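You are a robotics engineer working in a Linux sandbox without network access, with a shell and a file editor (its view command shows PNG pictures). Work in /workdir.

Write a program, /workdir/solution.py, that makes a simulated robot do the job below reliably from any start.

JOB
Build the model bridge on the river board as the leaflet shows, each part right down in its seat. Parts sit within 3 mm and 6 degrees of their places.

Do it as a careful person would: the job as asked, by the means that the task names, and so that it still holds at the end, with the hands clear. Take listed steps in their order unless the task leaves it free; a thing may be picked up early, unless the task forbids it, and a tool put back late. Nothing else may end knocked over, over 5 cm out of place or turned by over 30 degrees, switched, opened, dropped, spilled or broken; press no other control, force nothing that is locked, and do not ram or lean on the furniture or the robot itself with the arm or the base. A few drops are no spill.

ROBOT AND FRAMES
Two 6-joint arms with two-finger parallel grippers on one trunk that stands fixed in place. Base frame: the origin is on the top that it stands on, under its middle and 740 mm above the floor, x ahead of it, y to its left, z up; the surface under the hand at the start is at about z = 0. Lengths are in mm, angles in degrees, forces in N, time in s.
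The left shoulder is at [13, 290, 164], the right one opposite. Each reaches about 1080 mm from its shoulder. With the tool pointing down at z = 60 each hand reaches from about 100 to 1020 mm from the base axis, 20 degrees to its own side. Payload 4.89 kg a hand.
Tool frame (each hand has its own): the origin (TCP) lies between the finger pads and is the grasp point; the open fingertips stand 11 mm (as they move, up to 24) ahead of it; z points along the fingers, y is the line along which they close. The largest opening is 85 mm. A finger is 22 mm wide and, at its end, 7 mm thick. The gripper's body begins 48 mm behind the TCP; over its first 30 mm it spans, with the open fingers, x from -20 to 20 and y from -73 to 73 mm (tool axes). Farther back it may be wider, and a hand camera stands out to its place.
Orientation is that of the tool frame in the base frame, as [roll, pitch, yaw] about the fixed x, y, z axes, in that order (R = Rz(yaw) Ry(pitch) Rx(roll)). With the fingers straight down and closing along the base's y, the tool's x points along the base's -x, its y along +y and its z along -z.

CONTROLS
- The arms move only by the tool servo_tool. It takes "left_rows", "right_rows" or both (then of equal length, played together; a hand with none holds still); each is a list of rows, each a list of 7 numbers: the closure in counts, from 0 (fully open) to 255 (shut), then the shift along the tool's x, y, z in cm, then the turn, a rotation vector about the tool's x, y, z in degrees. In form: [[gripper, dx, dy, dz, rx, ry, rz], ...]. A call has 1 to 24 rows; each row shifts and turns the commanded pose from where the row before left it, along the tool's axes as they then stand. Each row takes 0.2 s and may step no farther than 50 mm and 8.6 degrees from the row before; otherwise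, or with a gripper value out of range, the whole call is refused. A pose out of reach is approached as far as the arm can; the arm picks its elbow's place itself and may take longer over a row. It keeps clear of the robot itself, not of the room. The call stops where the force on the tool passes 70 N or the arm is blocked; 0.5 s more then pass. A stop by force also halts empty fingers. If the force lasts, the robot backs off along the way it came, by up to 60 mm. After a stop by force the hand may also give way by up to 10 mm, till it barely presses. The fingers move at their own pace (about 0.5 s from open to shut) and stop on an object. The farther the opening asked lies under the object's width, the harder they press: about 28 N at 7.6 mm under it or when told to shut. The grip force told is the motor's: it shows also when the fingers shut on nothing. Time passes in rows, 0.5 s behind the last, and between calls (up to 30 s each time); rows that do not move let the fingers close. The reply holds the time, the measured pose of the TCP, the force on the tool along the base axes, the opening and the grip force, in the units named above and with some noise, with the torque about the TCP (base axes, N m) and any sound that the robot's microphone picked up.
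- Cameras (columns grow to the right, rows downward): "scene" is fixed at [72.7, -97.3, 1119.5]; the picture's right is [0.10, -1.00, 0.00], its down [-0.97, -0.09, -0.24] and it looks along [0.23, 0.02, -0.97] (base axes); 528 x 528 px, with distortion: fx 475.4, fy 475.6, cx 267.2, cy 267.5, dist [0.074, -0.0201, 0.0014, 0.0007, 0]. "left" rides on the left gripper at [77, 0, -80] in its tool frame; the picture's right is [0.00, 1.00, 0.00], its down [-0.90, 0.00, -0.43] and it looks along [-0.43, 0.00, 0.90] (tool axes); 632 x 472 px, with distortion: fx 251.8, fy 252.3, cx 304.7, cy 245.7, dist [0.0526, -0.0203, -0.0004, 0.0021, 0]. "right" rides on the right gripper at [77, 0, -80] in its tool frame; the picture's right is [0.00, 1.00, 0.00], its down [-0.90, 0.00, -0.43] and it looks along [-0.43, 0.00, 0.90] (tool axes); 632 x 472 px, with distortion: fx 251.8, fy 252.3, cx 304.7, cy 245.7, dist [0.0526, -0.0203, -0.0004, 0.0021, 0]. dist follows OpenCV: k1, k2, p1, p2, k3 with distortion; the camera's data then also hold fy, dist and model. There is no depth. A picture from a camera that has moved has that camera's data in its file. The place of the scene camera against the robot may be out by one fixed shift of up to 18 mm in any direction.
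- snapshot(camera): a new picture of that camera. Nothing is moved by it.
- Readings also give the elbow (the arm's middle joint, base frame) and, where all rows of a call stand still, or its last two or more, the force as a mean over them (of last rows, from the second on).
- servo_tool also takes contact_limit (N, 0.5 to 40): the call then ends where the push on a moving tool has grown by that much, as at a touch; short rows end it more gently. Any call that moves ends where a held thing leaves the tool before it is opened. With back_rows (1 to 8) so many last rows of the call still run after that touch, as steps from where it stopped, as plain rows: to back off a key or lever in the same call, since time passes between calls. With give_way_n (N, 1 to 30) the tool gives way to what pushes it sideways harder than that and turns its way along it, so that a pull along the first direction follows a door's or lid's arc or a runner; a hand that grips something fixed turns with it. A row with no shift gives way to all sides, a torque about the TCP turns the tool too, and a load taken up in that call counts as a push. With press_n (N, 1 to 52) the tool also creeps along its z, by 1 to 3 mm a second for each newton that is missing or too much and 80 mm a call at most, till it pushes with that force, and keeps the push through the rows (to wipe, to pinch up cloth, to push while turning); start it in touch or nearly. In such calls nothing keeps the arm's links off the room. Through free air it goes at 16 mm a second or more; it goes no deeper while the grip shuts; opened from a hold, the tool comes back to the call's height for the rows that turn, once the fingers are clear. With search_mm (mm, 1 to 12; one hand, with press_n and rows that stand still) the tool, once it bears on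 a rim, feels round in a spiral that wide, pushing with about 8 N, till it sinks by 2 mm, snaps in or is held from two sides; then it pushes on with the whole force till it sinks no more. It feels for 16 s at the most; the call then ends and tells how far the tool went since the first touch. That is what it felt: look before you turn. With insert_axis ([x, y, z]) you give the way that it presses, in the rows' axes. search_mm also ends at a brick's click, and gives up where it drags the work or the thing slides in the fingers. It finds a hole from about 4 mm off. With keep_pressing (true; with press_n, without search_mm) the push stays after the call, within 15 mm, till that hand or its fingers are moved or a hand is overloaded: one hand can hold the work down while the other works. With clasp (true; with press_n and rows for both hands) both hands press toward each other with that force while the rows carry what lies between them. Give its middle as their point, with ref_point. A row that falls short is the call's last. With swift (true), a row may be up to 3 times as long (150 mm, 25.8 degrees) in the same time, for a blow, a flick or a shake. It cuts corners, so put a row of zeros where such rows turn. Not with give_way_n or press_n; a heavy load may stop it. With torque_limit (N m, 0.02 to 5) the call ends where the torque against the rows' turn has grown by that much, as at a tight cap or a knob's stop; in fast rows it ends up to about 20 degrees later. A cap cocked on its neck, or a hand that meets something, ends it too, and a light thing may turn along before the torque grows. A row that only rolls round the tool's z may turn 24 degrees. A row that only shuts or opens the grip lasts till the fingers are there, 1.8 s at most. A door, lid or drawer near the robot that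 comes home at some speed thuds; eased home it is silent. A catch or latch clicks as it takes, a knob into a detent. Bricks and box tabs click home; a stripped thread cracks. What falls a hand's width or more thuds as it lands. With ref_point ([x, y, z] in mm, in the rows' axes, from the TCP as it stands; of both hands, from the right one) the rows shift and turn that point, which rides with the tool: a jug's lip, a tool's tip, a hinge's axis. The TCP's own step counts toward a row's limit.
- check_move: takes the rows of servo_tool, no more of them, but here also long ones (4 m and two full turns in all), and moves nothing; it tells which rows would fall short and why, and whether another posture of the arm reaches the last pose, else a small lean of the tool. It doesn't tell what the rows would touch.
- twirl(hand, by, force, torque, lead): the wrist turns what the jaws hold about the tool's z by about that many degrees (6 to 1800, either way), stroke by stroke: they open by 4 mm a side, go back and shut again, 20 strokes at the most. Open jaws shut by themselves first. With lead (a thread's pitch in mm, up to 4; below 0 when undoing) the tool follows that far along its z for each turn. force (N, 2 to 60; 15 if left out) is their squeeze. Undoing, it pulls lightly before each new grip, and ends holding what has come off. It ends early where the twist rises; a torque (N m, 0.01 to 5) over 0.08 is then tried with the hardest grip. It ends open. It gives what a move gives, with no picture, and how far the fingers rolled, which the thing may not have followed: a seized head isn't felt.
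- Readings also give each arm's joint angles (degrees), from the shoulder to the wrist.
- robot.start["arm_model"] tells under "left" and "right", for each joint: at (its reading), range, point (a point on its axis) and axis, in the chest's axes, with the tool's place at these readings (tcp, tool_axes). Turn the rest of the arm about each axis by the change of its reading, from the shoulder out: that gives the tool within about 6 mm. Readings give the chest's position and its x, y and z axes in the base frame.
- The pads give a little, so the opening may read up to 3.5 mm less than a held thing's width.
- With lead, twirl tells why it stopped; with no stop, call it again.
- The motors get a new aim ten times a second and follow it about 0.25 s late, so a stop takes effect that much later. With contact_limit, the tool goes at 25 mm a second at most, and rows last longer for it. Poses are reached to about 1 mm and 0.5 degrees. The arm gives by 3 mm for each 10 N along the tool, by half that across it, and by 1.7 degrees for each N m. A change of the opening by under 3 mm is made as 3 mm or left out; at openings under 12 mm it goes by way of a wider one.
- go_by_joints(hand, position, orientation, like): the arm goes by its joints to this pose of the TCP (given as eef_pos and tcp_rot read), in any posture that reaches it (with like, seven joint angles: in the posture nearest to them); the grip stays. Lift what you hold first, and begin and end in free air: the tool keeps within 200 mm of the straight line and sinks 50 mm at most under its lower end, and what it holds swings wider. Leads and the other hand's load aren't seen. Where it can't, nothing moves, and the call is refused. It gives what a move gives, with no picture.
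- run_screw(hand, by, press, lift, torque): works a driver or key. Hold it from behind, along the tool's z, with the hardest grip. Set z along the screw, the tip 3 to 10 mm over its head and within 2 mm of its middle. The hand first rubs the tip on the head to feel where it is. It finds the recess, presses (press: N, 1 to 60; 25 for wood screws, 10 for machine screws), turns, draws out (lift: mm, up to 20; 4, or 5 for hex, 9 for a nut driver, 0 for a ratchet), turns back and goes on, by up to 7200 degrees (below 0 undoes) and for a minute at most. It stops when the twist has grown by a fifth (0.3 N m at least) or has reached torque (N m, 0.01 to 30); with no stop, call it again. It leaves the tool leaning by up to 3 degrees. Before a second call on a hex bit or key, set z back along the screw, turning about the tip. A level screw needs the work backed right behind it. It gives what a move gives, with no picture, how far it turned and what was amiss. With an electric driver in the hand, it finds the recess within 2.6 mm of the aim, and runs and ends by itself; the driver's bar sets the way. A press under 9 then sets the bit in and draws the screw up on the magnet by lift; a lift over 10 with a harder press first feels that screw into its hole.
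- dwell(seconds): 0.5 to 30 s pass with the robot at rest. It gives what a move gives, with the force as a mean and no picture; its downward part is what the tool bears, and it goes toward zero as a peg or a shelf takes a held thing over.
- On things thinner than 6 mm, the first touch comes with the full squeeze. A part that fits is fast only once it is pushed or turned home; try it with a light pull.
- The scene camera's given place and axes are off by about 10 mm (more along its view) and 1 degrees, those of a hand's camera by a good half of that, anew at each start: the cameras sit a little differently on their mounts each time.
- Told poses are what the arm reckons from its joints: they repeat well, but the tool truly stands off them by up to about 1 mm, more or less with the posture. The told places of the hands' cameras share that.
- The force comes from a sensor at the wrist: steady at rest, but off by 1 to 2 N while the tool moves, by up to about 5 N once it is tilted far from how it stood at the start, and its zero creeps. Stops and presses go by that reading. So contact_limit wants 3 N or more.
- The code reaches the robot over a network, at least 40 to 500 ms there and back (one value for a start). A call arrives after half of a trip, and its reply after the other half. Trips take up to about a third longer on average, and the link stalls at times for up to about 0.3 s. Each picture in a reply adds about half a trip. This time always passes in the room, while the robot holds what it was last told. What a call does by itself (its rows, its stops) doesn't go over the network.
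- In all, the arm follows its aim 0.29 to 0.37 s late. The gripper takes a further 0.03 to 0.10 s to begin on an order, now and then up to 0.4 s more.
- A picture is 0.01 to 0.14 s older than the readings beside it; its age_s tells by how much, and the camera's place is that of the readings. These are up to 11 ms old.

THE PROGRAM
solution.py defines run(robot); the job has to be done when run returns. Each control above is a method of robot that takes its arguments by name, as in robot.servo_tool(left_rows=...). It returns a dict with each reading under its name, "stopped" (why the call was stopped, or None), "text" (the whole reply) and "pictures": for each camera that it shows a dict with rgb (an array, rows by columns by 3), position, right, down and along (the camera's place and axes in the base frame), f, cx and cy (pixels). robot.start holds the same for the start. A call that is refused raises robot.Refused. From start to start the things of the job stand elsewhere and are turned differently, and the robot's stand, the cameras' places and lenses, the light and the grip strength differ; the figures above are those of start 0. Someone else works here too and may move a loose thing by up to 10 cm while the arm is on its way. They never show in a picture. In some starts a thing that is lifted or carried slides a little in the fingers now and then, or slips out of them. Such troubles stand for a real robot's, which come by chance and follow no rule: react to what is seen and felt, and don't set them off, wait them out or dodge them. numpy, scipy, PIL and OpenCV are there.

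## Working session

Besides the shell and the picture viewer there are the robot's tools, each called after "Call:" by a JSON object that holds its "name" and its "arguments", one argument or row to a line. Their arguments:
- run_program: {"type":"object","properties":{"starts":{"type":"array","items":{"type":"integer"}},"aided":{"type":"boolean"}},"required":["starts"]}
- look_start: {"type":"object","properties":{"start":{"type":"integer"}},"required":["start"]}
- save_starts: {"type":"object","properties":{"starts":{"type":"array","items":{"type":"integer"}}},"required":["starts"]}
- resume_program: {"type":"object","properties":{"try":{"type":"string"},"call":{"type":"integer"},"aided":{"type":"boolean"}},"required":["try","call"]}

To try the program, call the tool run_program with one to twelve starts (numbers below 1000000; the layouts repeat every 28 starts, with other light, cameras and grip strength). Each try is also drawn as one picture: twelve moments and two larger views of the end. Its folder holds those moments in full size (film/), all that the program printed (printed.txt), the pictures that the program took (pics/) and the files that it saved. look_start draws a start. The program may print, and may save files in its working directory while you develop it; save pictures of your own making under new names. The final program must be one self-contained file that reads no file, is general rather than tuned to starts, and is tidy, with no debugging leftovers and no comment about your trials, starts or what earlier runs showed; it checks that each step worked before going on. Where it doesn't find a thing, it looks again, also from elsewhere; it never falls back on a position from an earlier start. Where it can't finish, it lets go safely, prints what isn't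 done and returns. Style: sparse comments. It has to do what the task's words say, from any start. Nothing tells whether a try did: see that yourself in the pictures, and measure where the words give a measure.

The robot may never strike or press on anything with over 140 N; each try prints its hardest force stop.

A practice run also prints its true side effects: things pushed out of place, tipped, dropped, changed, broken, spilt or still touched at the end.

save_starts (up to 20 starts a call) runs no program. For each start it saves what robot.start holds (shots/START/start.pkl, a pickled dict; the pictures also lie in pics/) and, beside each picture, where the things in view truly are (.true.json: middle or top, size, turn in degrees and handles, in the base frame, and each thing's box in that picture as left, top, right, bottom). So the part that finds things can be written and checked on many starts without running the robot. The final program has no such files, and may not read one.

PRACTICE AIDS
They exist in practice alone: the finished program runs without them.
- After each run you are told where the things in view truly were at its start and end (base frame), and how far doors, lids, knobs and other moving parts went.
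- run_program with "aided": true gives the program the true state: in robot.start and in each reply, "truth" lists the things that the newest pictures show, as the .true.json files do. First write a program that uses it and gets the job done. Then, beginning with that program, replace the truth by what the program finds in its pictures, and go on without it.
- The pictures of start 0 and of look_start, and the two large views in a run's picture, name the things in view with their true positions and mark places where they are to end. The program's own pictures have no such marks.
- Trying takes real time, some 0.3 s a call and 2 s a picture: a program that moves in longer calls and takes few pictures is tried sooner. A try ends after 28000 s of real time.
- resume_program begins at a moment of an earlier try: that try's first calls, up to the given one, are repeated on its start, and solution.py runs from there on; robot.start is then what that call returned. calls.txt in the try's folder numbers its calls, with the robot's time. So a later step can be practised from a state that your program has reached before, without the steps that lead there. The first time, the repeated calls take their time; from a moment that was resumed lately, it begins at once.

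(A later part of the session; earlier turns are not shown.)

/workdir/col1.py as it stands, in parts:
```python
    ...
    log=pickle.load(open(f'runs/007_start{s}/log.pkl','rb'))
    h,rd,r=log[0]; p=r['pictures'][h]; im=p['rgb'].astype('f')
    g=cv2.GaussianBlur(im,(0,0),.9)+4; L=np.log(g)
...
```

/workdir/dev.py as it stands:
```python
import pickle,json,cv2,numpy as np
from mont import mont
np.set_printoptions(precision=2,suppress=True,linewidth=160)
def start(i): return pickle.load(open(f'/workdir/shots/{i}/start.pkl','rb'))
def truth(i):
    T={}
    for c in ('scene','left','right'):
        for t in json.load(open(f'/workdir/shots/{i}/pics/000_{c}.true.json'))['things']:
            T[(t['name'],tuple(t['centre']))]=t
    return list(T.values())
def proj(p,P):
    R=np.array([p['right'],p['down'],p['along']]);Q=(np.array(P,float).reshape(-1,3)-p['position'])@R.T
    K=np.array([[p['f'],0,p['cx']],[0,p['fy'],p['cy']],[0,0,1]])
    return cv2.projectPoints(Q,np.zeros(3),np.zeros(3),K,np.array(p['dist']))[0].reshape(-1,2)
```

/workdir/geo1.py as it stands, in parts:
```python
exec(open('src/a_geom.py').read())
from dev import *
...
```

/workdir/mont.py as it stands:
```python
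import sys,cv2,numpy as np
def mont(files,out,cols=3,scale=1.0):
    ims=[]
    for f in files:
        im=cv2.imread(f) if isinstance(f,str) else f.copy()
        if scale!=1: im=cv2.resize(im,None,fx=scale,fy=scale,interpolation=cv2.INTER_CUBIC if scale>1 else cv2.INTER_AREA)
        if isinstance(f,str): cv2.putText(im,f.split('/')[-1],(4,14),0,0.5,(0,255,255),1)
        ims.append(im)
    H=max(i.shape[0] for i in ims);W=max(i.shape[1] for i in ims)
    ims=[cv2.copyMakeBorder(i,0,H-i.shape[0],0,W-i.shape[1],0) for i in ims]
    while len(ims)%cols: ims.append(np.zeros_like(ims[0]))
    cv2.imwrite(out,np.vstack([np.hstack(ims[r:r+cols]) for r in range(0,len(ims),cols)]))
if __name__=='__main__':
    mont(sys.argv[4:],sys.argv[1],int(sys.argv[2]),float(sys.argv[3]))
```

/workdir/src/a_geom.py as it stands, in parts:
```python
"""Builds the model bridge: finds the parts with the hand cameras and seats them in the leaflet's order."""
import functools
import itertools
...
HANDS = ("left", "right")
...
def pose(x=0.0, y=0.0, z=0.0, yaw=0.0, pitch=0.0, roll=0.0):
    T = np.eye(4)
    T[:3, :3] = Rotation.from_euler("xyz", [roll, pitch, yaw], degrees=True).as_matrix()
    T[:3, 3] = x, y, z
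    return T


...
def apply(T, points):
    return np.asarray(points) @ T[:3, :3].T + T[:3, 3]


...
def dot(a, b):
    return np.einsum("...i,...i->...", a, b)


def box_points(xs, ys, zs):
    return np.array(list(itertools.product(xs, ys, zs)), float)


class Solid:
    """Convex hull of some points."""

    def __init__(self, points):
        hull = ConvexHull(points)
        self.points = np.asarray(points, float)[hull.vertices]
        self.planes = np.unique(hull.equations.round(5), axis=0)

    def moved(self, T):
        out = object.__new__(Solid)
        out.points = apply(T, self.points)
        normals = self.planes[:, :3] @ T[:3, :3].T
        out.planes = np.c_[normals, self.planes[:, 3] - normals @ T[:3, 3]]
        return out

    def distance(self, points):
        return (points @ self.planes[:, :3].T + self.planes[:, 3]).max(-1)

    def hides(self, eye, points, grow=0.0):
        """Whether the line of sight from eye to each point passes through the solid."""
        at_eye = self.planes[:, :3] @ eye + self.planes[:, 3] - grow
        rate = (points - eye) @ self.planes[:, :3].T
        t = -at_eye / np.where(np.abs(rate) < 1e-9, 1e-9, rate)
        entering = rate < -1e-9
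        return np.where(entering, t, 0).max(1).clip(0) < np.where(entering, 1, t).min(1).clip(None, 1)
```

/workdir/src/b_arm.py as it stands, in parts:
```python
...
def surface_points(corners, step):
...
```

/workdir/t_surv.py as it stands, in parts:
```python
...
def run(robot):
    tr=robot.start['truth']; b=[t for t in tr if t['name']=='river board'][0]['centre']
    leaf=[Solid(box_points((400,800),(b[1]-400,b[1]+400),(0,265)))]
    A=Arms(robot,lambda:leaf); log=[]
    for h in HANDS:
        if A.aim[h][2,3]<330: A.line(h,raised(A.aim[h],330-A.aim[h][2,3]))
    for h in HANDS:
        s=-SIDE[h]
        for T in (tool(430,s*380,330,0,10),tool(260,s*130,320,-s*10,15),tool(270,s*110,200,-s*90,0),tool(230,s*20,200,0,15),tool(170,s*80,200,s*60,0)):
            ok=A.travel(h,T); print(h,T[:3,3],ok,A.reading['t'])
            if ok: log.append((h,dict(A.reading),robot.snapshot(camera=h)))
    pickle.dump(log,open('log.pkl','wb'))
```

View /workdir/v/m.png

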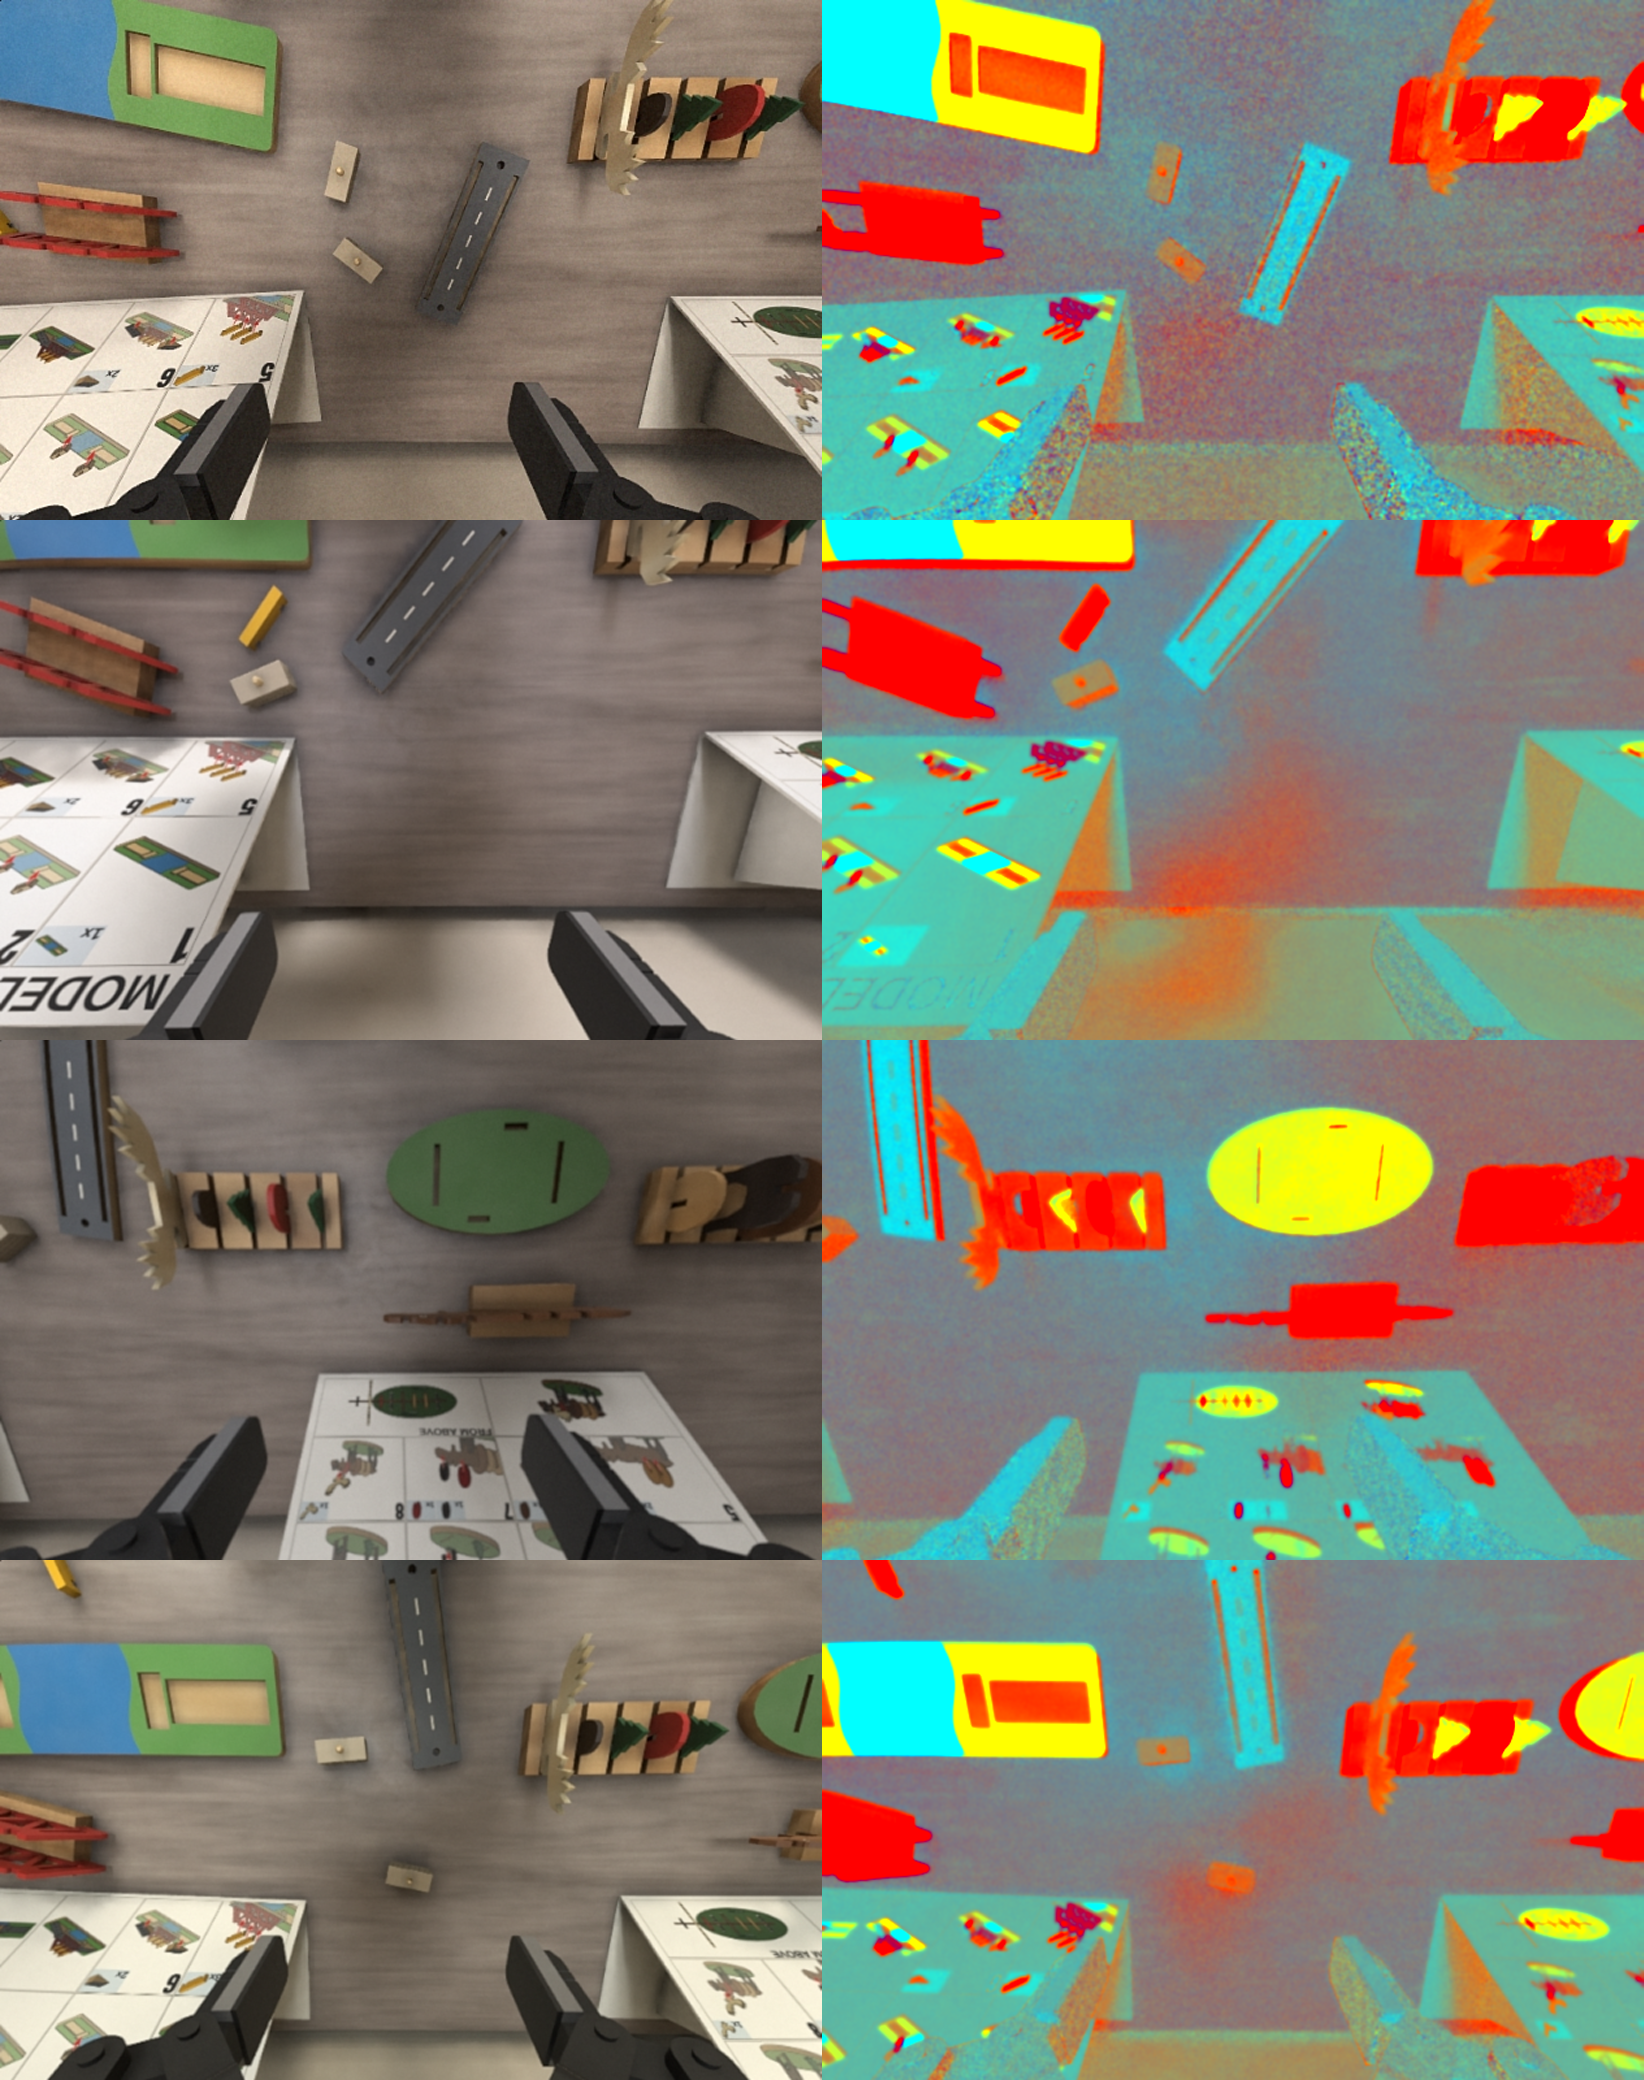

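```bash
cd /workdir; python3 - <<'EOF'
s=open('src/a_geom.py').read()
s=s[:s.index('class Solid')]+'''class Solid:
    """Convex hull of some points, in one colour; a round one shows no creases."""

    def __init__(self, points, colour="any", round_=False):
        hull = ConvexHull(points)
        self.points = np.asarray(points, float)[hull.vertices]
        self.planes = np.unique(hull.equations.round(4) + 0.0, axis=0)
        self.colour, self.round = colour, round_

    def edges(self):
        on = np.abs(self.points @ self.planes[:, :3].T + self.planes[:, 3]) < 0.04
        return [(self.points[i], self.points[j]) for i, j in itertools.combinations(range(len(on)), 2)
                if (on[i] & on[j]).sum() >= 2]

    def moved(self, T):
        out = copy.copy(self)
        out.points = apply(T, self.points)
        normals = self.planes[:, :3] @ T[:3, :3].T
        out.planes = np.c_[normals, self.planes[:, 3] - normals @ T[:3, 3]]
        return out

    def distance(self, points):
        return (points @ self.planes[:, :3].T + self.planes[:, 3]).max(-1)

    def meet(self, eye, rays):
        """How far along each ray from the eye the solid begins (inf: never), and at which face."""
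        rate = rays @ self.planes[:, :3].T
        t = -(self.planes[:, :3] @ eye + self.planes[:, 3]) / np.where(np.abs(rate) < 1e-9, 1e-9, rate)
        entering = np.where(rate < -1e-9, t, -np.inf)
        near, far = entering.max(1), np.where(rate < -1e-9, np.inf, t).min(1)
        return np.where((near < far) & (far > 0), near, np.inf), entering.argmax(1)
'''
s=s.replace('import functools','import copy\nimport functools')
open('src/a_geom.py','w').write(s)
EOF
cat > src/c_kit.py <<'EOF'
# ---------------------------------------------------------------- the kit

def block(xs, ys, zs, colour):
    return Solid(box_points(xs, ys, zs), colour)


def plate(outline, half, colour):
    """An outline in the x-z plane, with a thickness along y."""
    return Solid([(x, y, z) for x, z in outline for y in (-half, half)], colour)


def patch(xs, ys, z, colour, layer=1):
    """Colour printed on a level face."""
    return block(xs, ys, (z - 0.3, z + 0.02 * layer), colour)


def disc(radius, z, sides=12):
    angles = np.arange(sides) * 2 * np.pi / sides
    return np.c_[radius * np.cos(angles), radius * np.sin(angles), np.full(sides, z)]


class Shape:
    """A kind of thing; its frame lies in the middle of its underside."""

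    def __init__(self, name, solids, paint, bodies=None, period=180):
        self.name, self.solids, self.paint, self.period = name, solids, paint, period
        self.hull = Solid(np.vstack([s.points for s in solids]))
        self.bodies = bodies or [self.hull]
        self.cloud = np.vstack([surface_points(s.points, 5.0) for s in self.bodies])
        self.size = np.ptp(self.hull.points, axis=0)
        self.middle = (self.hull.points.max(0) + self.hull.points.min(0)) / 2
        step, points, tangents = np.clip(self.size.max() / 45, 1.5, 6.0), [], []
        for a, b in (edge for s in solids if s.colour != "any" for edge in s.edges()):
            length = np.linalg.norm(b - a)
            if length > 2.2:
                n = max(2, int(length / step))
                inset = min(1.5 / length, 0.35)
                points.append(a + (b - a) * np.linspace(inset, 1 - inset, n)[:, None])
                tangents.append(np.tile((b - a) / length, (n, 1)))
        points, tangents = np.vstack(points), np.vstack(tangents)
        keep = np.unique(np.round(np.c_[points / 1.3 + 0.37, 2 * np.abs(tangents)]), axis=0, return_index=True)[1]
        self.points, self.tangents = points[keep], tangents[keep]


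def board_shape():
    outline = [(sx * x, sy * y) for x, y in ((225, 47), (222.7, 52.7), (217, 55)) for sx in (1, -1) for sy in (1, -1)]
    solids = [Solid([(x, y, z) for x, y in outline for z in zs], colour)
              for zs, colour in (((0, 19.9), "wood"), ((19.7, 20), "green"))]
    solids.append(patch((-55, 55), (-55.01, 55.01), 20, "blue"))
    for s in (1, -1):
        solids += [patch((s * 54, s * 71), (-55.02, 55.02), 20, "any", 2),
                   patch((s * 75.7, s * 100.3), (-28.3, 28.3), 20, "wood"),
                   patch((s * 104.7, s * 215.3), (-22.3, 22.3), 20, "wood")]
    return Shape("board", solids, "green")


def pier_shape():
    body = Solid(np.r_[box_points((-12, 12), (-28, 28), (1.2, 34)), box_points((-10.8, 10.8), (-26.8, 26.8), (0,))], "stone")
    peg = Solid(np.r_[disc(4, 33.9), disc(4, 42.5), disc(2.2, 46)], "wood", True)
    return Shape("pier", [body, peg], "stone", [body, peg])


def deck_shape():
    solids = [block((-103, 103), (-29, 29), (0, 13.9), "wood"), patch((-103.01, 103.01), (-29.01, 29.01), 14, "road", 0)]
    solids += [patch((-84.3, 84.3), (y - 3.3, y + 3.3), 14, "wood") for y in (-22, 22)]
    solids += [patch((x - 7, x + 7), (-1.2, 1.2), 14, "white") for x in range(-56, 57, 28)]
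    return Shape("deck", solids, "road")


def truss_shape():
    pieces = [[(-82.8, 0), (82.8, 0), (84, 1.2), (84, 14), (82.1, 18), (-82.1, 18), (-84, 14), (-84, 1.2)],
              [(-64.2, 55), (64.2, 55), (58.9, 66), (-58.9, 66)]]
    for s in (1, -1):
        pieces += [[(s * x, z) for x, z in outline] for outline in (
            [(84, 14), (58.9, 66), (49.5, 66), (74.5, 14)],
            [(5.3, 65), (5.3, 70.5), (6.8, 72), (35.2, 72), (36.7, 70.5), (36.7, 65)],
            [(47.3, 65), (47.3, 70.5), (48.8, 72), (56, 72), (59.38, 65)])]
    solids = [plate(outline, 3, "red") for outline in pieces]
    return Shape("truss", solids + [plate([(-73, 18), (73, 18), (55, 55), (-55, 55)], 2.9, "any")], "red", solids)


def beam_shape():
    pieces = [[(-31, 7), (31, 7), (31, 20), (-31, 20)],
              [(-17.2, 0), (17.2, 0), (18.7, 1.5), (18.7, 8), (-18.7, 8), (-18.7, 1.5)]]
    pieces += [[(s * x, z) for x, z in ((26.8, 0), (31, 0), (31, 8), (25.3, 8), (25.3, 1.5))] for s in (1, -1)]
    return Shape("beam", [plate(outline, 5, "yellow").moved(pose(yaw=90)) for outline in pieces], "yellow")


def ramp_shape():
    slope = pose(z=28, pitch=-np.degrees(np.arctan2(40, 110)))
    solids = [plate([(-55, 0), (55, 0), (55, 48), (-55, 8)], 22, "wood"), patch((-57.5, 57.5), (-21, 21), 0, "road").moved(slope)]
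    solids += [patch((x - 7, x + 7), (-1.2, 1.2), 0, "white", 2).moved(slope) for x in (-42, -14, 14, 42)]
    return Shape("ramp", solids, "road", period=360)


BOARD, PIER, DECK, TRUSS, BEAM, RAMP = board_shape(), pier_shape(), deck_shape(), truss_shape(), beam_shape(), ramp_shape()
HOLDER = Shape("holder", [block((-55, 55), (-38, 38), (0, 26), "wood")], "wood")
LEAFLET = Shape("leaflet", [plate([(-96, 0), (-94, 0), (58, 264), (56, 265)], 210, "paper")], "paper",
                [plate([(-98, 0), (97, 0), (70, 267), (54, 267)], 212, "any")], 360)

# The leaflet's steps: shape, seat in the board's frame, depth of the fit.
STEPS = ([(PIER, pose(x, 0, 12), 8) for x in (88, -88)],
         [(DECK, pose(0, 0, 46), 12)],
         [(TRUSS, pose(0, y, 52), 8) for y in (22, -22)],
         [(BEAM, pose(x, 0, 111), 13) for x in (0, 42, -42)],
         [(RAMP, pose(160, 0, 12, 180), 8), (RAMP, pose(-160, 0, 12), 8)])
EOF
cat > load.py <<'EOF'
import glob
for f in sorted(glob.glob('/workdir/src/*.py')): exec(compile(open(f).read(),f,'exec'))
from dev import *
NAMES={'river board':BOARD,'bridge pier':PIER,'road deck':DECK,'bridge truss':TRUSS,'cross beam':BEAM,'road ramp':RAMP,'truss holder':HOLDER,'leaflet':LEAFLET}
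def tpose(t): return pose(*t['centre'][:2],t['foot_top_z'][0],t['yaw']+(90 if t['name']=='leaflet' else 0))
EOF
cat > col2.py <<'EOF'
exec(open('load.py').read())
import collections
S=collections.defaultdict(list)
PT={'bridge pier':[('stone',(0,18,34)),('stone',(0,-18,34))],'road deck':[('road',(40,10,14)),('road',(-40,-10,14))],'road ramp':[('road',(10,10,31.6))],'cross beam':[('yellow',(0,0,12))],'river board':[('green',(150,40,20)),('green',(-150,-40,20)),('blue',(0,0,20)),('wood',(160,0,12)),('wood',(-160,0,12))],'leaflet':[('paper',(-88,-130,14)),('paper',(-20,60,132))],'truss holder':[('wood2',(0,0,26))],'bridge truss':[('red',(20,0,64))]}
def add(p,tr):
    im=p['rgb'].astype('f'); g=cv2.GaussianBlur(im,(0,0),1.)+4; L=np.log(g)
    a=L[...,0]-L[...,1]; b=(L[...,0]+L[...,1])/2-L[...,2]; l=L.mean(2)
    m=(g.mean(2)>50)&(a>0)&(a<.25)&(b>0)&(b<.35); m[290:]=False
    a0,b0,l0=np.median(a[m]),np.median(b[m]),np.median(l[m]); S['ref'].append((a0,b0,l0))
    for t in tr:
        for n,P in PT.get(t['name'],[]):
            W=apply(tpose(t),P)
            if np.dot(W-p['position'],p['along'])<50: continue
            u,v=proj(p,W)[0].round().astype(int)
            if 3<u<628 and 3<v<285: S[n].append((a[v,u]-a0,b[v,u]-b0,l[v,u]-l0))
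    i=np.random.randint(0,m.sum(),30); S['table']+=list(np.c_[a[m][i]-a0,b[m][i]-b0,l[m][i]-l0])
for i in range(28):
    for h in HANDS: add(start(i)['pictures'][h],truth(i))
for f in glob.glob('runs/007*/log.pkl'):
    for h,rd,r in pickle.load(open(f,'rb')): add(r['pictures'][h],truth(int(f.split('start')[1].split('/')[0])))
for k,v in S.items():
    v=np.array(v); q=np.percentile(v,[10,50,90],axis=0); t=np.percentile(v[:,0]-.5*v[:,1],[10,50,90]); print('%-7s'%k,len(v),'a',q[:,0],'b',q[:,1],'l',q[:,2],'a-.5b',t)
im=np.zeros((700,900,3),'u1')
for k,c in (('table',(120,120,120)),('stone',(0,255,255)),('road',(255,100,0)),('paper',(255,255,255)),('wood',(0,120,255)),('wood2',(0,60,200))):
    for a,b,l in S[k]: cv2.circle(im,(int(400+b*1200),int(350-a*1800)),2,c,-1)
for b in np.arange(-.3,.41,.1): cv2.putText(im,'%.1f'%b,(int(400+b*1200),690),0,.5,(0,255,0))
for a in np.arange(-.15,.2,.05): cv2.putText(im,'%.2f'%a,(0,int(350-a*1800)),0,.5,(0,255,0))
cv2.imwrite('v/m.png',im)
EOF
python3 col2.py
```

```text
ref     116 a [0.08 0.11 0.16] b [0.1  0.16 0.22] l [4.61 4.77 4.94] a-.5b [0.01 0.03 0.05]
stone   139 a [-0.02 -0.01  0.02] b [0.   0.06 0.1 ] l [-0.1   0.2   0.39] a-.5b [-0.05 -0.04  0.  ]
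road    146 a [-0.11 -0.09  0.01] b [-0.16 -0.13  0.02] l [-0.5  -0.25  0.05] a-.5b [-0.04 -0.03 -0.  ]
red     78 a [0.01 0.63 1.  ] b [0.02 0.35 0.56] l [-0.77 -0.3   0.08] a-.5b [-0.    0.46  0.72]
yellow  151 a [0.06 0.16 0.22] b [0.26 0.99 1.37] l [-0.73 -0.13  0.15] a-.5b [-0.49 -0.33 -0.04]
paper   80 a [-0.08 -0.06 -0.03] b [-0.09 -0.06 -0.02] l [0.19 0.46 0.61] a-.5b [-0.04 -0.03 -0.02]
wood2   44 a [0.1  0.18 0.94] b [0.19 0.33 0.61] l [-0.74 -0.24  0.01] a-.5b [0.   0.03 0.65]
table   3480 a [-0.05 -0.    0.03] b [-0.05 -0.    0.04] l [-0.32  0.    0.28] a-.5b [-0.03 -0.    0.01]
blue    54 a [-0.63 -0.49 -0.01] b [-0.7  -0.59 -0.01] l [-0.31 -0.01  0.39] a-.5b [-0.28 -0.19  0.01]
wood    97 a [0.01 0.07 0.1 ] b [0.02 0.26 0.34] l [-0.07  0.18  0.41] a-.5b [-0.07 -0.06 -0.01]
green   98 a [-0.44 -0.43 -0.08] b [0.16 0.26 0.28] l [-0.33 -0.11  0.01] a-.5b [-0.57 -0.56 -0.02]
```

View /workdir/v/m.png

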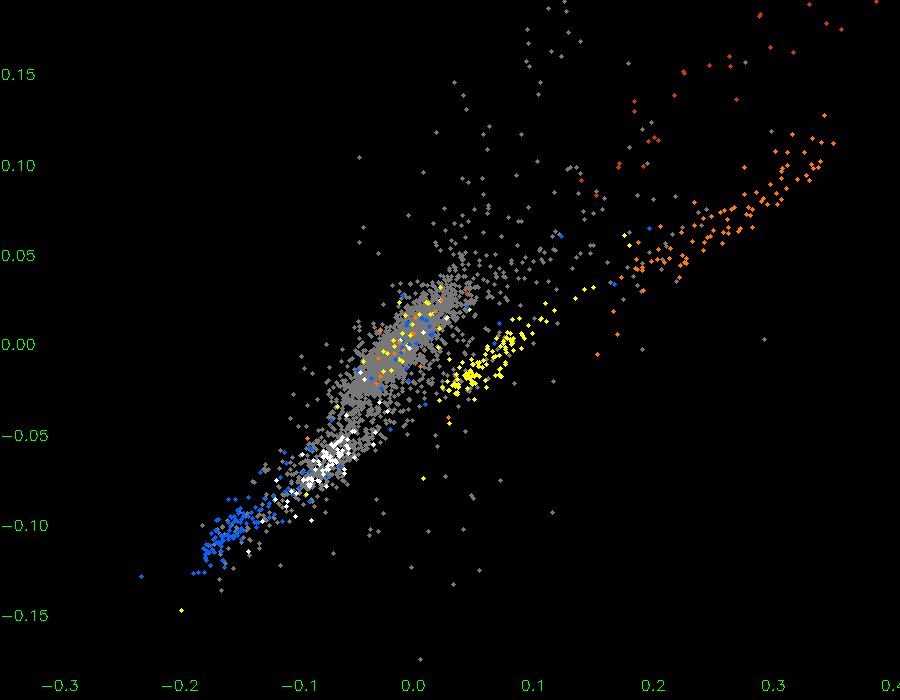

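```bash
cd /workdir && ls -la . src && cat src/a_geom.py src/b_arm.py
```

```text
.:
total 108
drwxr-xr-x  8 agent agent  4096 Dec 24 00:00 .
drwxr-xr-x 22 root  root   4096 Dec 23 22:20 ..
-rw-r--r--  1 agent agent  1149 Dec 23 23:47 an_reach.py
-rw-r--r--  1 agent agent  2128 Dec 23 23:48 an_reach2.py
-rw-r--r--  1 agent agent   585 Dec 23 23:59 col1.py
-rw-r--r--  1 agent agent  2108 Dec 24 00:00 col2.py
-rw-r--r--  1 agent agent   702 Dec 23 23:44 dev.py
-rw-r--r--  1 agent agent  2452 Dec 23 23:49 geo1.py
-rw-r--r--  1 agent agent  1061 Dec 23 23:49 geo2.py
-rw-r--r--  1 agent agent  1251 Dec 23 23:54 geo3.py
-rw-r--r--  1 agent agent   386 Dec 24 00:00 load.py
-rw-r--r--  1 agent agent   781 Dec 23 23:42 mont.py
drwxr-xr-x  2 agent agent  4096 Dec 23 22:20 pics
drwxr-xr-x 12 agent agent  4096 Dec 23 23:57 runs
drwxr-xr-x 30 agent agent  4096 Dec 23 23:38 shots
-rw-r--r--  1 agent agent 18519 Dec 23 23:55 solution.py
drwxr-xr-x  2 agent agent  4096 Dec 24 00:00 src
drwxr-xr-x  3 agent agent  4096 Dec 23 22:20 start0
-rw-r--r--  1 agent agent  1491 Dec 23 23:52 t_mot.py
-rw-r--r--  1 agent agent  1479 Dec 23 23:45 t_reach.py
-rw-r--r--  1 agent agent   693 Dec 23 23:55 t_surv.py
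drwxr-xr-x  2 agent agent  4096 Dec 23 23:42 v
-rw-r--r--  1 agent agent   248 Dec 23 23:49 x1.npy

src:
total 40
drwxr-xr-x 2 agent agent 4096 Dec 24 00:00 .
drwxr-xr-x 8 agent agent 4096 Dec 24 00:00 ..
-rw-r--r-- 1 agent agent 3518 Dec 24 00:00 a_geom.py
-rw-r--r-- 1 agent agent 8317 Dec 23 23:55 b_arm.py
-rw-r--r-- 1 agent agent 5466 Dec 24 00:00 c_kit.py
-rw-r--r-- 1 agent agent 6420 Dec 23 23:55 e_motion.py
"""Builds the model bridge: finds the parts with the hand cameras and seats them in the leaflet's order."""
import copy
import functools
import itertools

import cv2
import numpy as np
from scipy import ndimage
from scipy.spatial import ConvexHull
from scipy.spatial.transform import Rotation

HANDS = ("left", "right")
OTHER = {"left": "right", "right": "left"}
UP = np.array([0.0, 0.0, 1.0])
FINGERS_DOWN = np.diag([-1.0, 1.0, -1.0, 1.0])


# ---------------------------------------------------------------- poses

def pose(x=0.0, y=0.0, z=0.0, yaw=0.0, pitch=0.0, roll=0.0):
    T = np.eye(4)
    T[:3, :3] = Rotation.from_euler("xyz", [roll, pitch, yaw], degrees=True).as_matrix()
    T[:3, 3] = x, y, z
    return T


def tool(x, y, z, yaw=0.0, tilt=0.0):
    """Fingers down, the camera behind the heading yaw; tilt leans the hand about its closing line."""
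    return pose(x, y, z, yaw) @ FINGERS_DOWN @ pose(pitch=tilt)


def twist(v):
    """Pose from a shift (mm) and a rotation vector (degrees)."""
    T = np.eye(4)
    T[:3, :3] = cv2.Rodrigues(np.radians(np.asarray(v[3:6], float)))[0]
    T[:3, 3] = v[:3]
    return T


def untwist(T):
    return np.r_[T[:3, 3], Rotation.from_matrix(T[:3, :3]).as_rotvec(degrees=True)]


def inv(T):
    out = np.eye(4)
    out[:3, :3] = T[:3, :3].T
    out[:3, 3] = -T[:3, :3].T @ T[:3, 3]
    return out


def apply(T, points):
    return np.asarray(points) @ T[:3, :3].T + T[:3, 3]


def shifted(T, by):
    out = T.copy()
    out[:3, 3] += by
    return out


def raised(T, dz):
    return shifted(T, dz * UP)


def heading(T):
    return np.degrees(np.arctan2(T[1, 0], T[0, 0]))


def lean(T):
    return np.degrees(np.arccos(np.clip(T[2, 2], -1, 1)))


def wrap(angle, period=360.0):
    return (angle + period / 2) % period - period / 2


def unit(v):
    return v / np.maximum(np.linalg.norm(v, axis=-1, keepdims=True), 1e-9)


def dot(a, b):
    return np.einsum("...i,...i->...", a, b)


def box_points(xs, ys, zs):
    return np.array(list(itertools.product(xs, ys, zs)), float)


class Solid:
    """Convex hull of some points, in one colour; a round one shows no creases."""

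    def __init__(self, points, colour="any", round_=False):
        hull = ConvexHull(points)
        self.points = np.asarray(points, float)[hull.vertices]
        self.planes = np.unique(hull.equations.round(4) + 0.0, axis=0)
        self.colour, self.round = colour, round_

    def edges(self):
        on = np.abs(self.points @ self.planes[:, :3].T + self.planes[:, 3]) < 0.04
        return [(self.points[i], self.points[j]) for i, j in itertools.combinations(range(len(on)), 2)
                if (on[i] & on[j]).sum() >= 2]

    def moved(self, T):
        out = copy.copy(self)
        out.points = apply(T, self.points)
        normals = self.planes[:, :3] @ T[:3, :3].T
        out.planes = np.c_[normals, self.planes[:, 3] - normals @ T[:3, 3]]
        return out

    def distance(self, points):
        return (points @ self.planes[:, :3].T + self.planes[:, 3]).max(-1)

    def meet(self, eye, rays):
        """How far along each ray from the eye the solid begins (inf: never), and at which face."""
        rate = rays @ self.planes[:, :3].T
        t = -(self.planes[:, :3] @ eye + self.planes[:, 3]) / np.where(np.abs(rate) < 1e-9, 1e-9, rate)
        entering = np.where(rate < -1e-9, t, -np.inf)
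        near, far = entering.max(1), np.where(rate < -1e-9, np.inf, t).min(1)
        return np.where((near < far) & (far > 0), near, np.inf), entering.argmax(1)
# ---------------------------------------------------------------- the robot's own shape

SHOULDER = {"left": np.array([60.0, 420.0, 164.0]), "right": np.array([60.0, -420.0, 164.0])}
SIDE = {"left": -1.0, "right": 1.0}
UPPER, FOREARM, WRIST_OFFSET, WRIST_LINK, TOOL_LENGTH = 425.0, 392.0, 134.0, 100.0, 242.0
LINK_RADII = np.array([64, 60, 50, 55, 38, 40, 40, 40, 40, 24, 20], float)
LINK_PAIRS = [(i, j) for i in (0, 1, 2) for j in range(5, 11)] + [(4, j) for j in range(7, 11)]
MAST = (np.array([[0, 0, 0], [-105, 0, 110], [-5, 0, 110]], float),
        np.array([[0, 0, 20], [55, 0, 110], [-190, 0, 950]], float), np.array([52.0, 27.0, 22.0]))


def segment_gap(a0, a1, b0, b1):
    u, v, w = a1 - a0, b1 - b0, a0 - b0
    a, b, c, d, e = dot(u, u) + 1e-9, dot(u, v), dot(v, v) + 1e-9, dot(u, w), dot(v, w)
    s = np.clip((b * e - c * d) / np.maximum(a * c - b * b, 1e-9), 0, 1)
    t = np.clip((b * s + e) / c, 0, 1)
    s = np.clip((b * t - d) / a, 0, 1)
    return np.linalg.norm(w + s[..., None] * u - t[..., None] * v, axis=-1)


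class Posture:
    """Elbow-up inverse kinematics for a batch of tool poses, with the links as capsules."""

    def __init__(self, hand, poses):
        T = np.asarray(poses).reshape(-1, 4, 4)
        base, side = SHOULDER[hand], SIDE[hand]
        tx, ty, tz, tcp = (T[:, :3, i] for i in range(4))
        wrist = tcp - TOOL_LENGTH * tz
        d = wrist - base
        span = np.hypot(d[:, 0], d[:, 1])
        pan = np.arctan2(d[:, 1], d[:, 0]) - side * np.arcsin(np.clip(WRIST_OFFSET / span, 0, 1))
        out = np.c_[np.cos(pan), np.sin(pan), 0 * pan]
        left = np.cross(UP, out)
        aside = side * left
        link = unit(np.cross(tz, left))
        knuckle = wrist - WRIST_LINK * link - WRIST_OFFSET * aside
        r, h = dot(knuckle - base, out), knuckle[:, 2] - base[2]
        bend = np.arccos(np.clip((r * r + h * h - UPPER ** 2 - FOREARM ** 2) / (2 * UPPER * FOREARM), -1, 1))
        lift = np.arctan2(r, h) - np.arctan2(FOREARM * np.sin(bend), UPPER + FOREARM * np.cos(bend))
        upper = np.sin(lift)[:, None] * out + np.cos(lift)[:, None] * UP
        elbow = base + UPPER * upper
        self.pan, self.lift, self.bend = np.degrees([pan, lift, bend])
        self.roll = np.degrees(np.arctan2(dot(np.cross(link, tx), tz), -dot(link, tx)))
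        self.within = ((span > WRIST_OFFSET + 25) & (np.abs(self.pan) < 165) & (self.lift > -90) & (self.lift < 108)
                       & (self.bend > 9) & (self.bend < 162) & (np.abs(self.roll) < 171))
        ends = [(base * [1, 1, 0] + 0 * d, base + 20 * UP + 0 * d),
                (base + 38 * aside, base + 158 * aside),
                (base + 138 * aside, base + 138 * aside + 400 * upper),
                (elbow + 27 * aside, elbow + 147 * aside),
                (elbow + 7 * aside, knuckle + 7 * aside),
                (knuckle - 13 * aside, knuckle + 127 * aside),
                (wrist - 110 * link, wrist + 10 * link),
                (wrist - 20 * tz, wrist + 60 * tz),
                (wrist + 60 * tz, tcp - 85 * tz),
                (tcp - 35 * tz - 48 * ty, tcp - 35 * tz + 48 * ty),
                (tcp - 100 * tz + 40 * tx, tcp - 92 * tz + 82 * tx)]
        self.a, self.b = (np.stack(e, 1) for e in zip(*ends))

    def gaps_to(self, a, b, radii):
        gaps = segment_gap(self.a[:, :, None], self.b[:, :, None], a, b) - LINK_RADII[:, None] - radii
        return gaps.min((1, 2))

    def slack(self):
        """For each pose, the room to spare before the arm would refuse it for its joints, itself or the mast."""
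        i, j = np.array(LINK_PAIRS).T
        own = segment_gap(self.a[:, i], self.b[:, i], self.a[:, j], self.b[:, j]) - LINK_RADII[i] - LINK_RADII[j]
        own = (own - np.where(j == 10, 22, 38)).min(1)
        return np.where(self.within, np.minimum(own, self.gaps_to(*MAST) - 16), -99.0)

    def slack_to(self, other, index=0):
        return self.gaps_to(other.a[index], other.b[index], LINK_RADII).min() - 42


def fingertip(gap):
    return float(np.interp(gap, [0, 18, 32, 45, 65, 85], [24.1, 24.2, 23.4, 21.8, 17.4, 10.9]))


def gripper_pieces(gap):
    """Corner points of the two fingers, their linkages and the palm, in the tool frame."""
    tip, half, pieces = fingertip(gap), gap / 2, []
    for s in (1, -1):
        pieces.append(np.r_[box_points((-11, 11), (s * half, s * (half + 7)), (tip, tip - 38)),
                            box_points((-8, 8), (s * (half + 13),), (tip - 20, tip - 38))])
        pieces.append(np.r_[box_points((-13.5, 13.5), (s * (half + 1), s * (half + 19)), (tip - 38, tip - 50)),
                            box_points((-13.5, 13.5), (s * (0.6 * half + 47),), (0.6 * tip - 55, 0.6 * tip - 72)),
                            box_points((-19.5, 19.5), (s * half, s * (half + 14)), (tip - 50,)),
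                            box_points((-19.5, 19.5), (s * 6, s * 30), (-75, -82))])
    pieces.append(np.r_[box_points((-20, 20), (-36, 36), (-62, -140)), box_points((-37, 37), (-18, 18), (-64, -140))])
    return pieces


def surface_points(corners, step):
    points = []
    for a, b, c in corners[ConvexHull(corners).simplices]:
        n = int(max(np.linalg.norm(b - a), np.linalg.norm(c - a), np.linalg.norm(c - b)) / step * 1.5) + 1
        points += [a + (b - a) * i / n + (c - a) * j / n for i in range(n + 1) for j in range(n + 1 - i)]
    points = np.array(points)
    return np.r_[corners, points[np.unique(np.round(points / step), axis=0, return_index=True)[1]]]


@functools.cache
def hand_cloud(gap):
    pieces = gripper_pieces(gap) + [box_points((58, 98), (-24, 24), (-70, -112)), box_points((30, 70), (-12, 12), (-92, -125))]
    return np.vstack([surface_points(p, 4.0 if i in (0, 2) else 8.0) for i, p in enumerate(pieces)])


def clearance(poses, cloud, solids):
    """Least distance between the cloud, carried through the poses, and the solids."""
    poses = np.asarray(poses).reshape(-1, 4, 4)
    points = (cloud @ poses[:, :3, :3].transpose(0, 2, 1) + poses[:, None, :3, 3])
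    low, high, least = points.min(1), points.max(1), 40.0
    for solid in solids:
        near = ((low < solid.points.max(0) + least) & (high > solid.points.min(0) - least)).all(1)
        if near.any():
            least = min(least, solid.distance(points[near].reshape(-1, 3)).min())
    return least


def link_clearance(posture, solids):
    t = np.linspace(0, 1, 9)[:, None, None, None]
    points = posture.a[:, 3:9] * (1 - t) + posture.b[:, 3:9] * t
    return min([(points[..., 2] - LINK_RADII[3:9]).min()] + [(s.distance(points) - LINK_RADII[3:9]).min() for s in solids])


def between(A, B, step=30.0, turn=8.0):
    """Poses on the straight way from A (left out) to B."""
    spin = untwist(inv(A) @ B)[3:]
    shift = B[:3, 3] - A[:3, 3]
    n = max(1, int(np.ceil(max(np.linalg.norm(shift) / step, np.linalg.norm(spin) / turn))))
    return [shifted(A @ twist(np.r_[0, 0, 0, spin * i / n]), shift * i / n) for i in range(1, n + 1)]


def sweep(hand, A, B, arc):
    """Poses from A (left out) to B, straight or round the shoulder, turning the way that the wrist allows."""
    ends = Posture(hand, [A, B])
    yaws, swings = [], []
    for T, guess in zip((A, B), ends.pan + ends.roll):
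        axis = np.cross(-UP, T[:3, 2])
        swing = unit(axis) * np.degrees(np.arccos(np.clip(-T[2, 2], -1, 1)))
        yaw = guess + wrap(heading(twist(np.r_[0, 0, 0, -swing]) @ T @ FINGERS_DOWN) - guess)
        yaws.append(yaw)
        swings.append(pose(yaw=-yaw)[:3, :3] @ swing)
    t = np.linspace(0, 1, 60)[:, None]
    path = A[:3, 3] * (1 - t) + B[:3, 3] * t
    if arc:
        a, b = (complex(*(T[:2, 3] - SHOULDER[hand][:2])) for T in (A, B))
        z = (abs(a) * (1 - t) + abs(b) * t) * np.exp(1j * (np.angle(a) * (1 - t) + np.angle(b) * t))
        path[:, :2] = SHOULDER[hand][:2] + np.c_[z.real, z.imag]
    length = np.linalg.norm(np.diff(path, axis=0), axis=1).sum()
    turn = np.hypot(yaws[1] - yaws[0], np.linalg.norm(swings[1] - swings[0]))
    poses = []
    for s in np.linspace(0, 1, int(max(length / 44, turn / 8)) + 2)[1:]:
        place = [np.interp(s, t[:, 0], path[:, k]) for k in range(3)]
        swing = twist(np.r_[0, 0, 0, swings[0] * (1 - s) + swings[1] * s])
        poses.append(pose(*place, yaws[0] * (1 - s) + yaws[1] * s) @ swing @ FINGERS_DOWN)
    return poses
```

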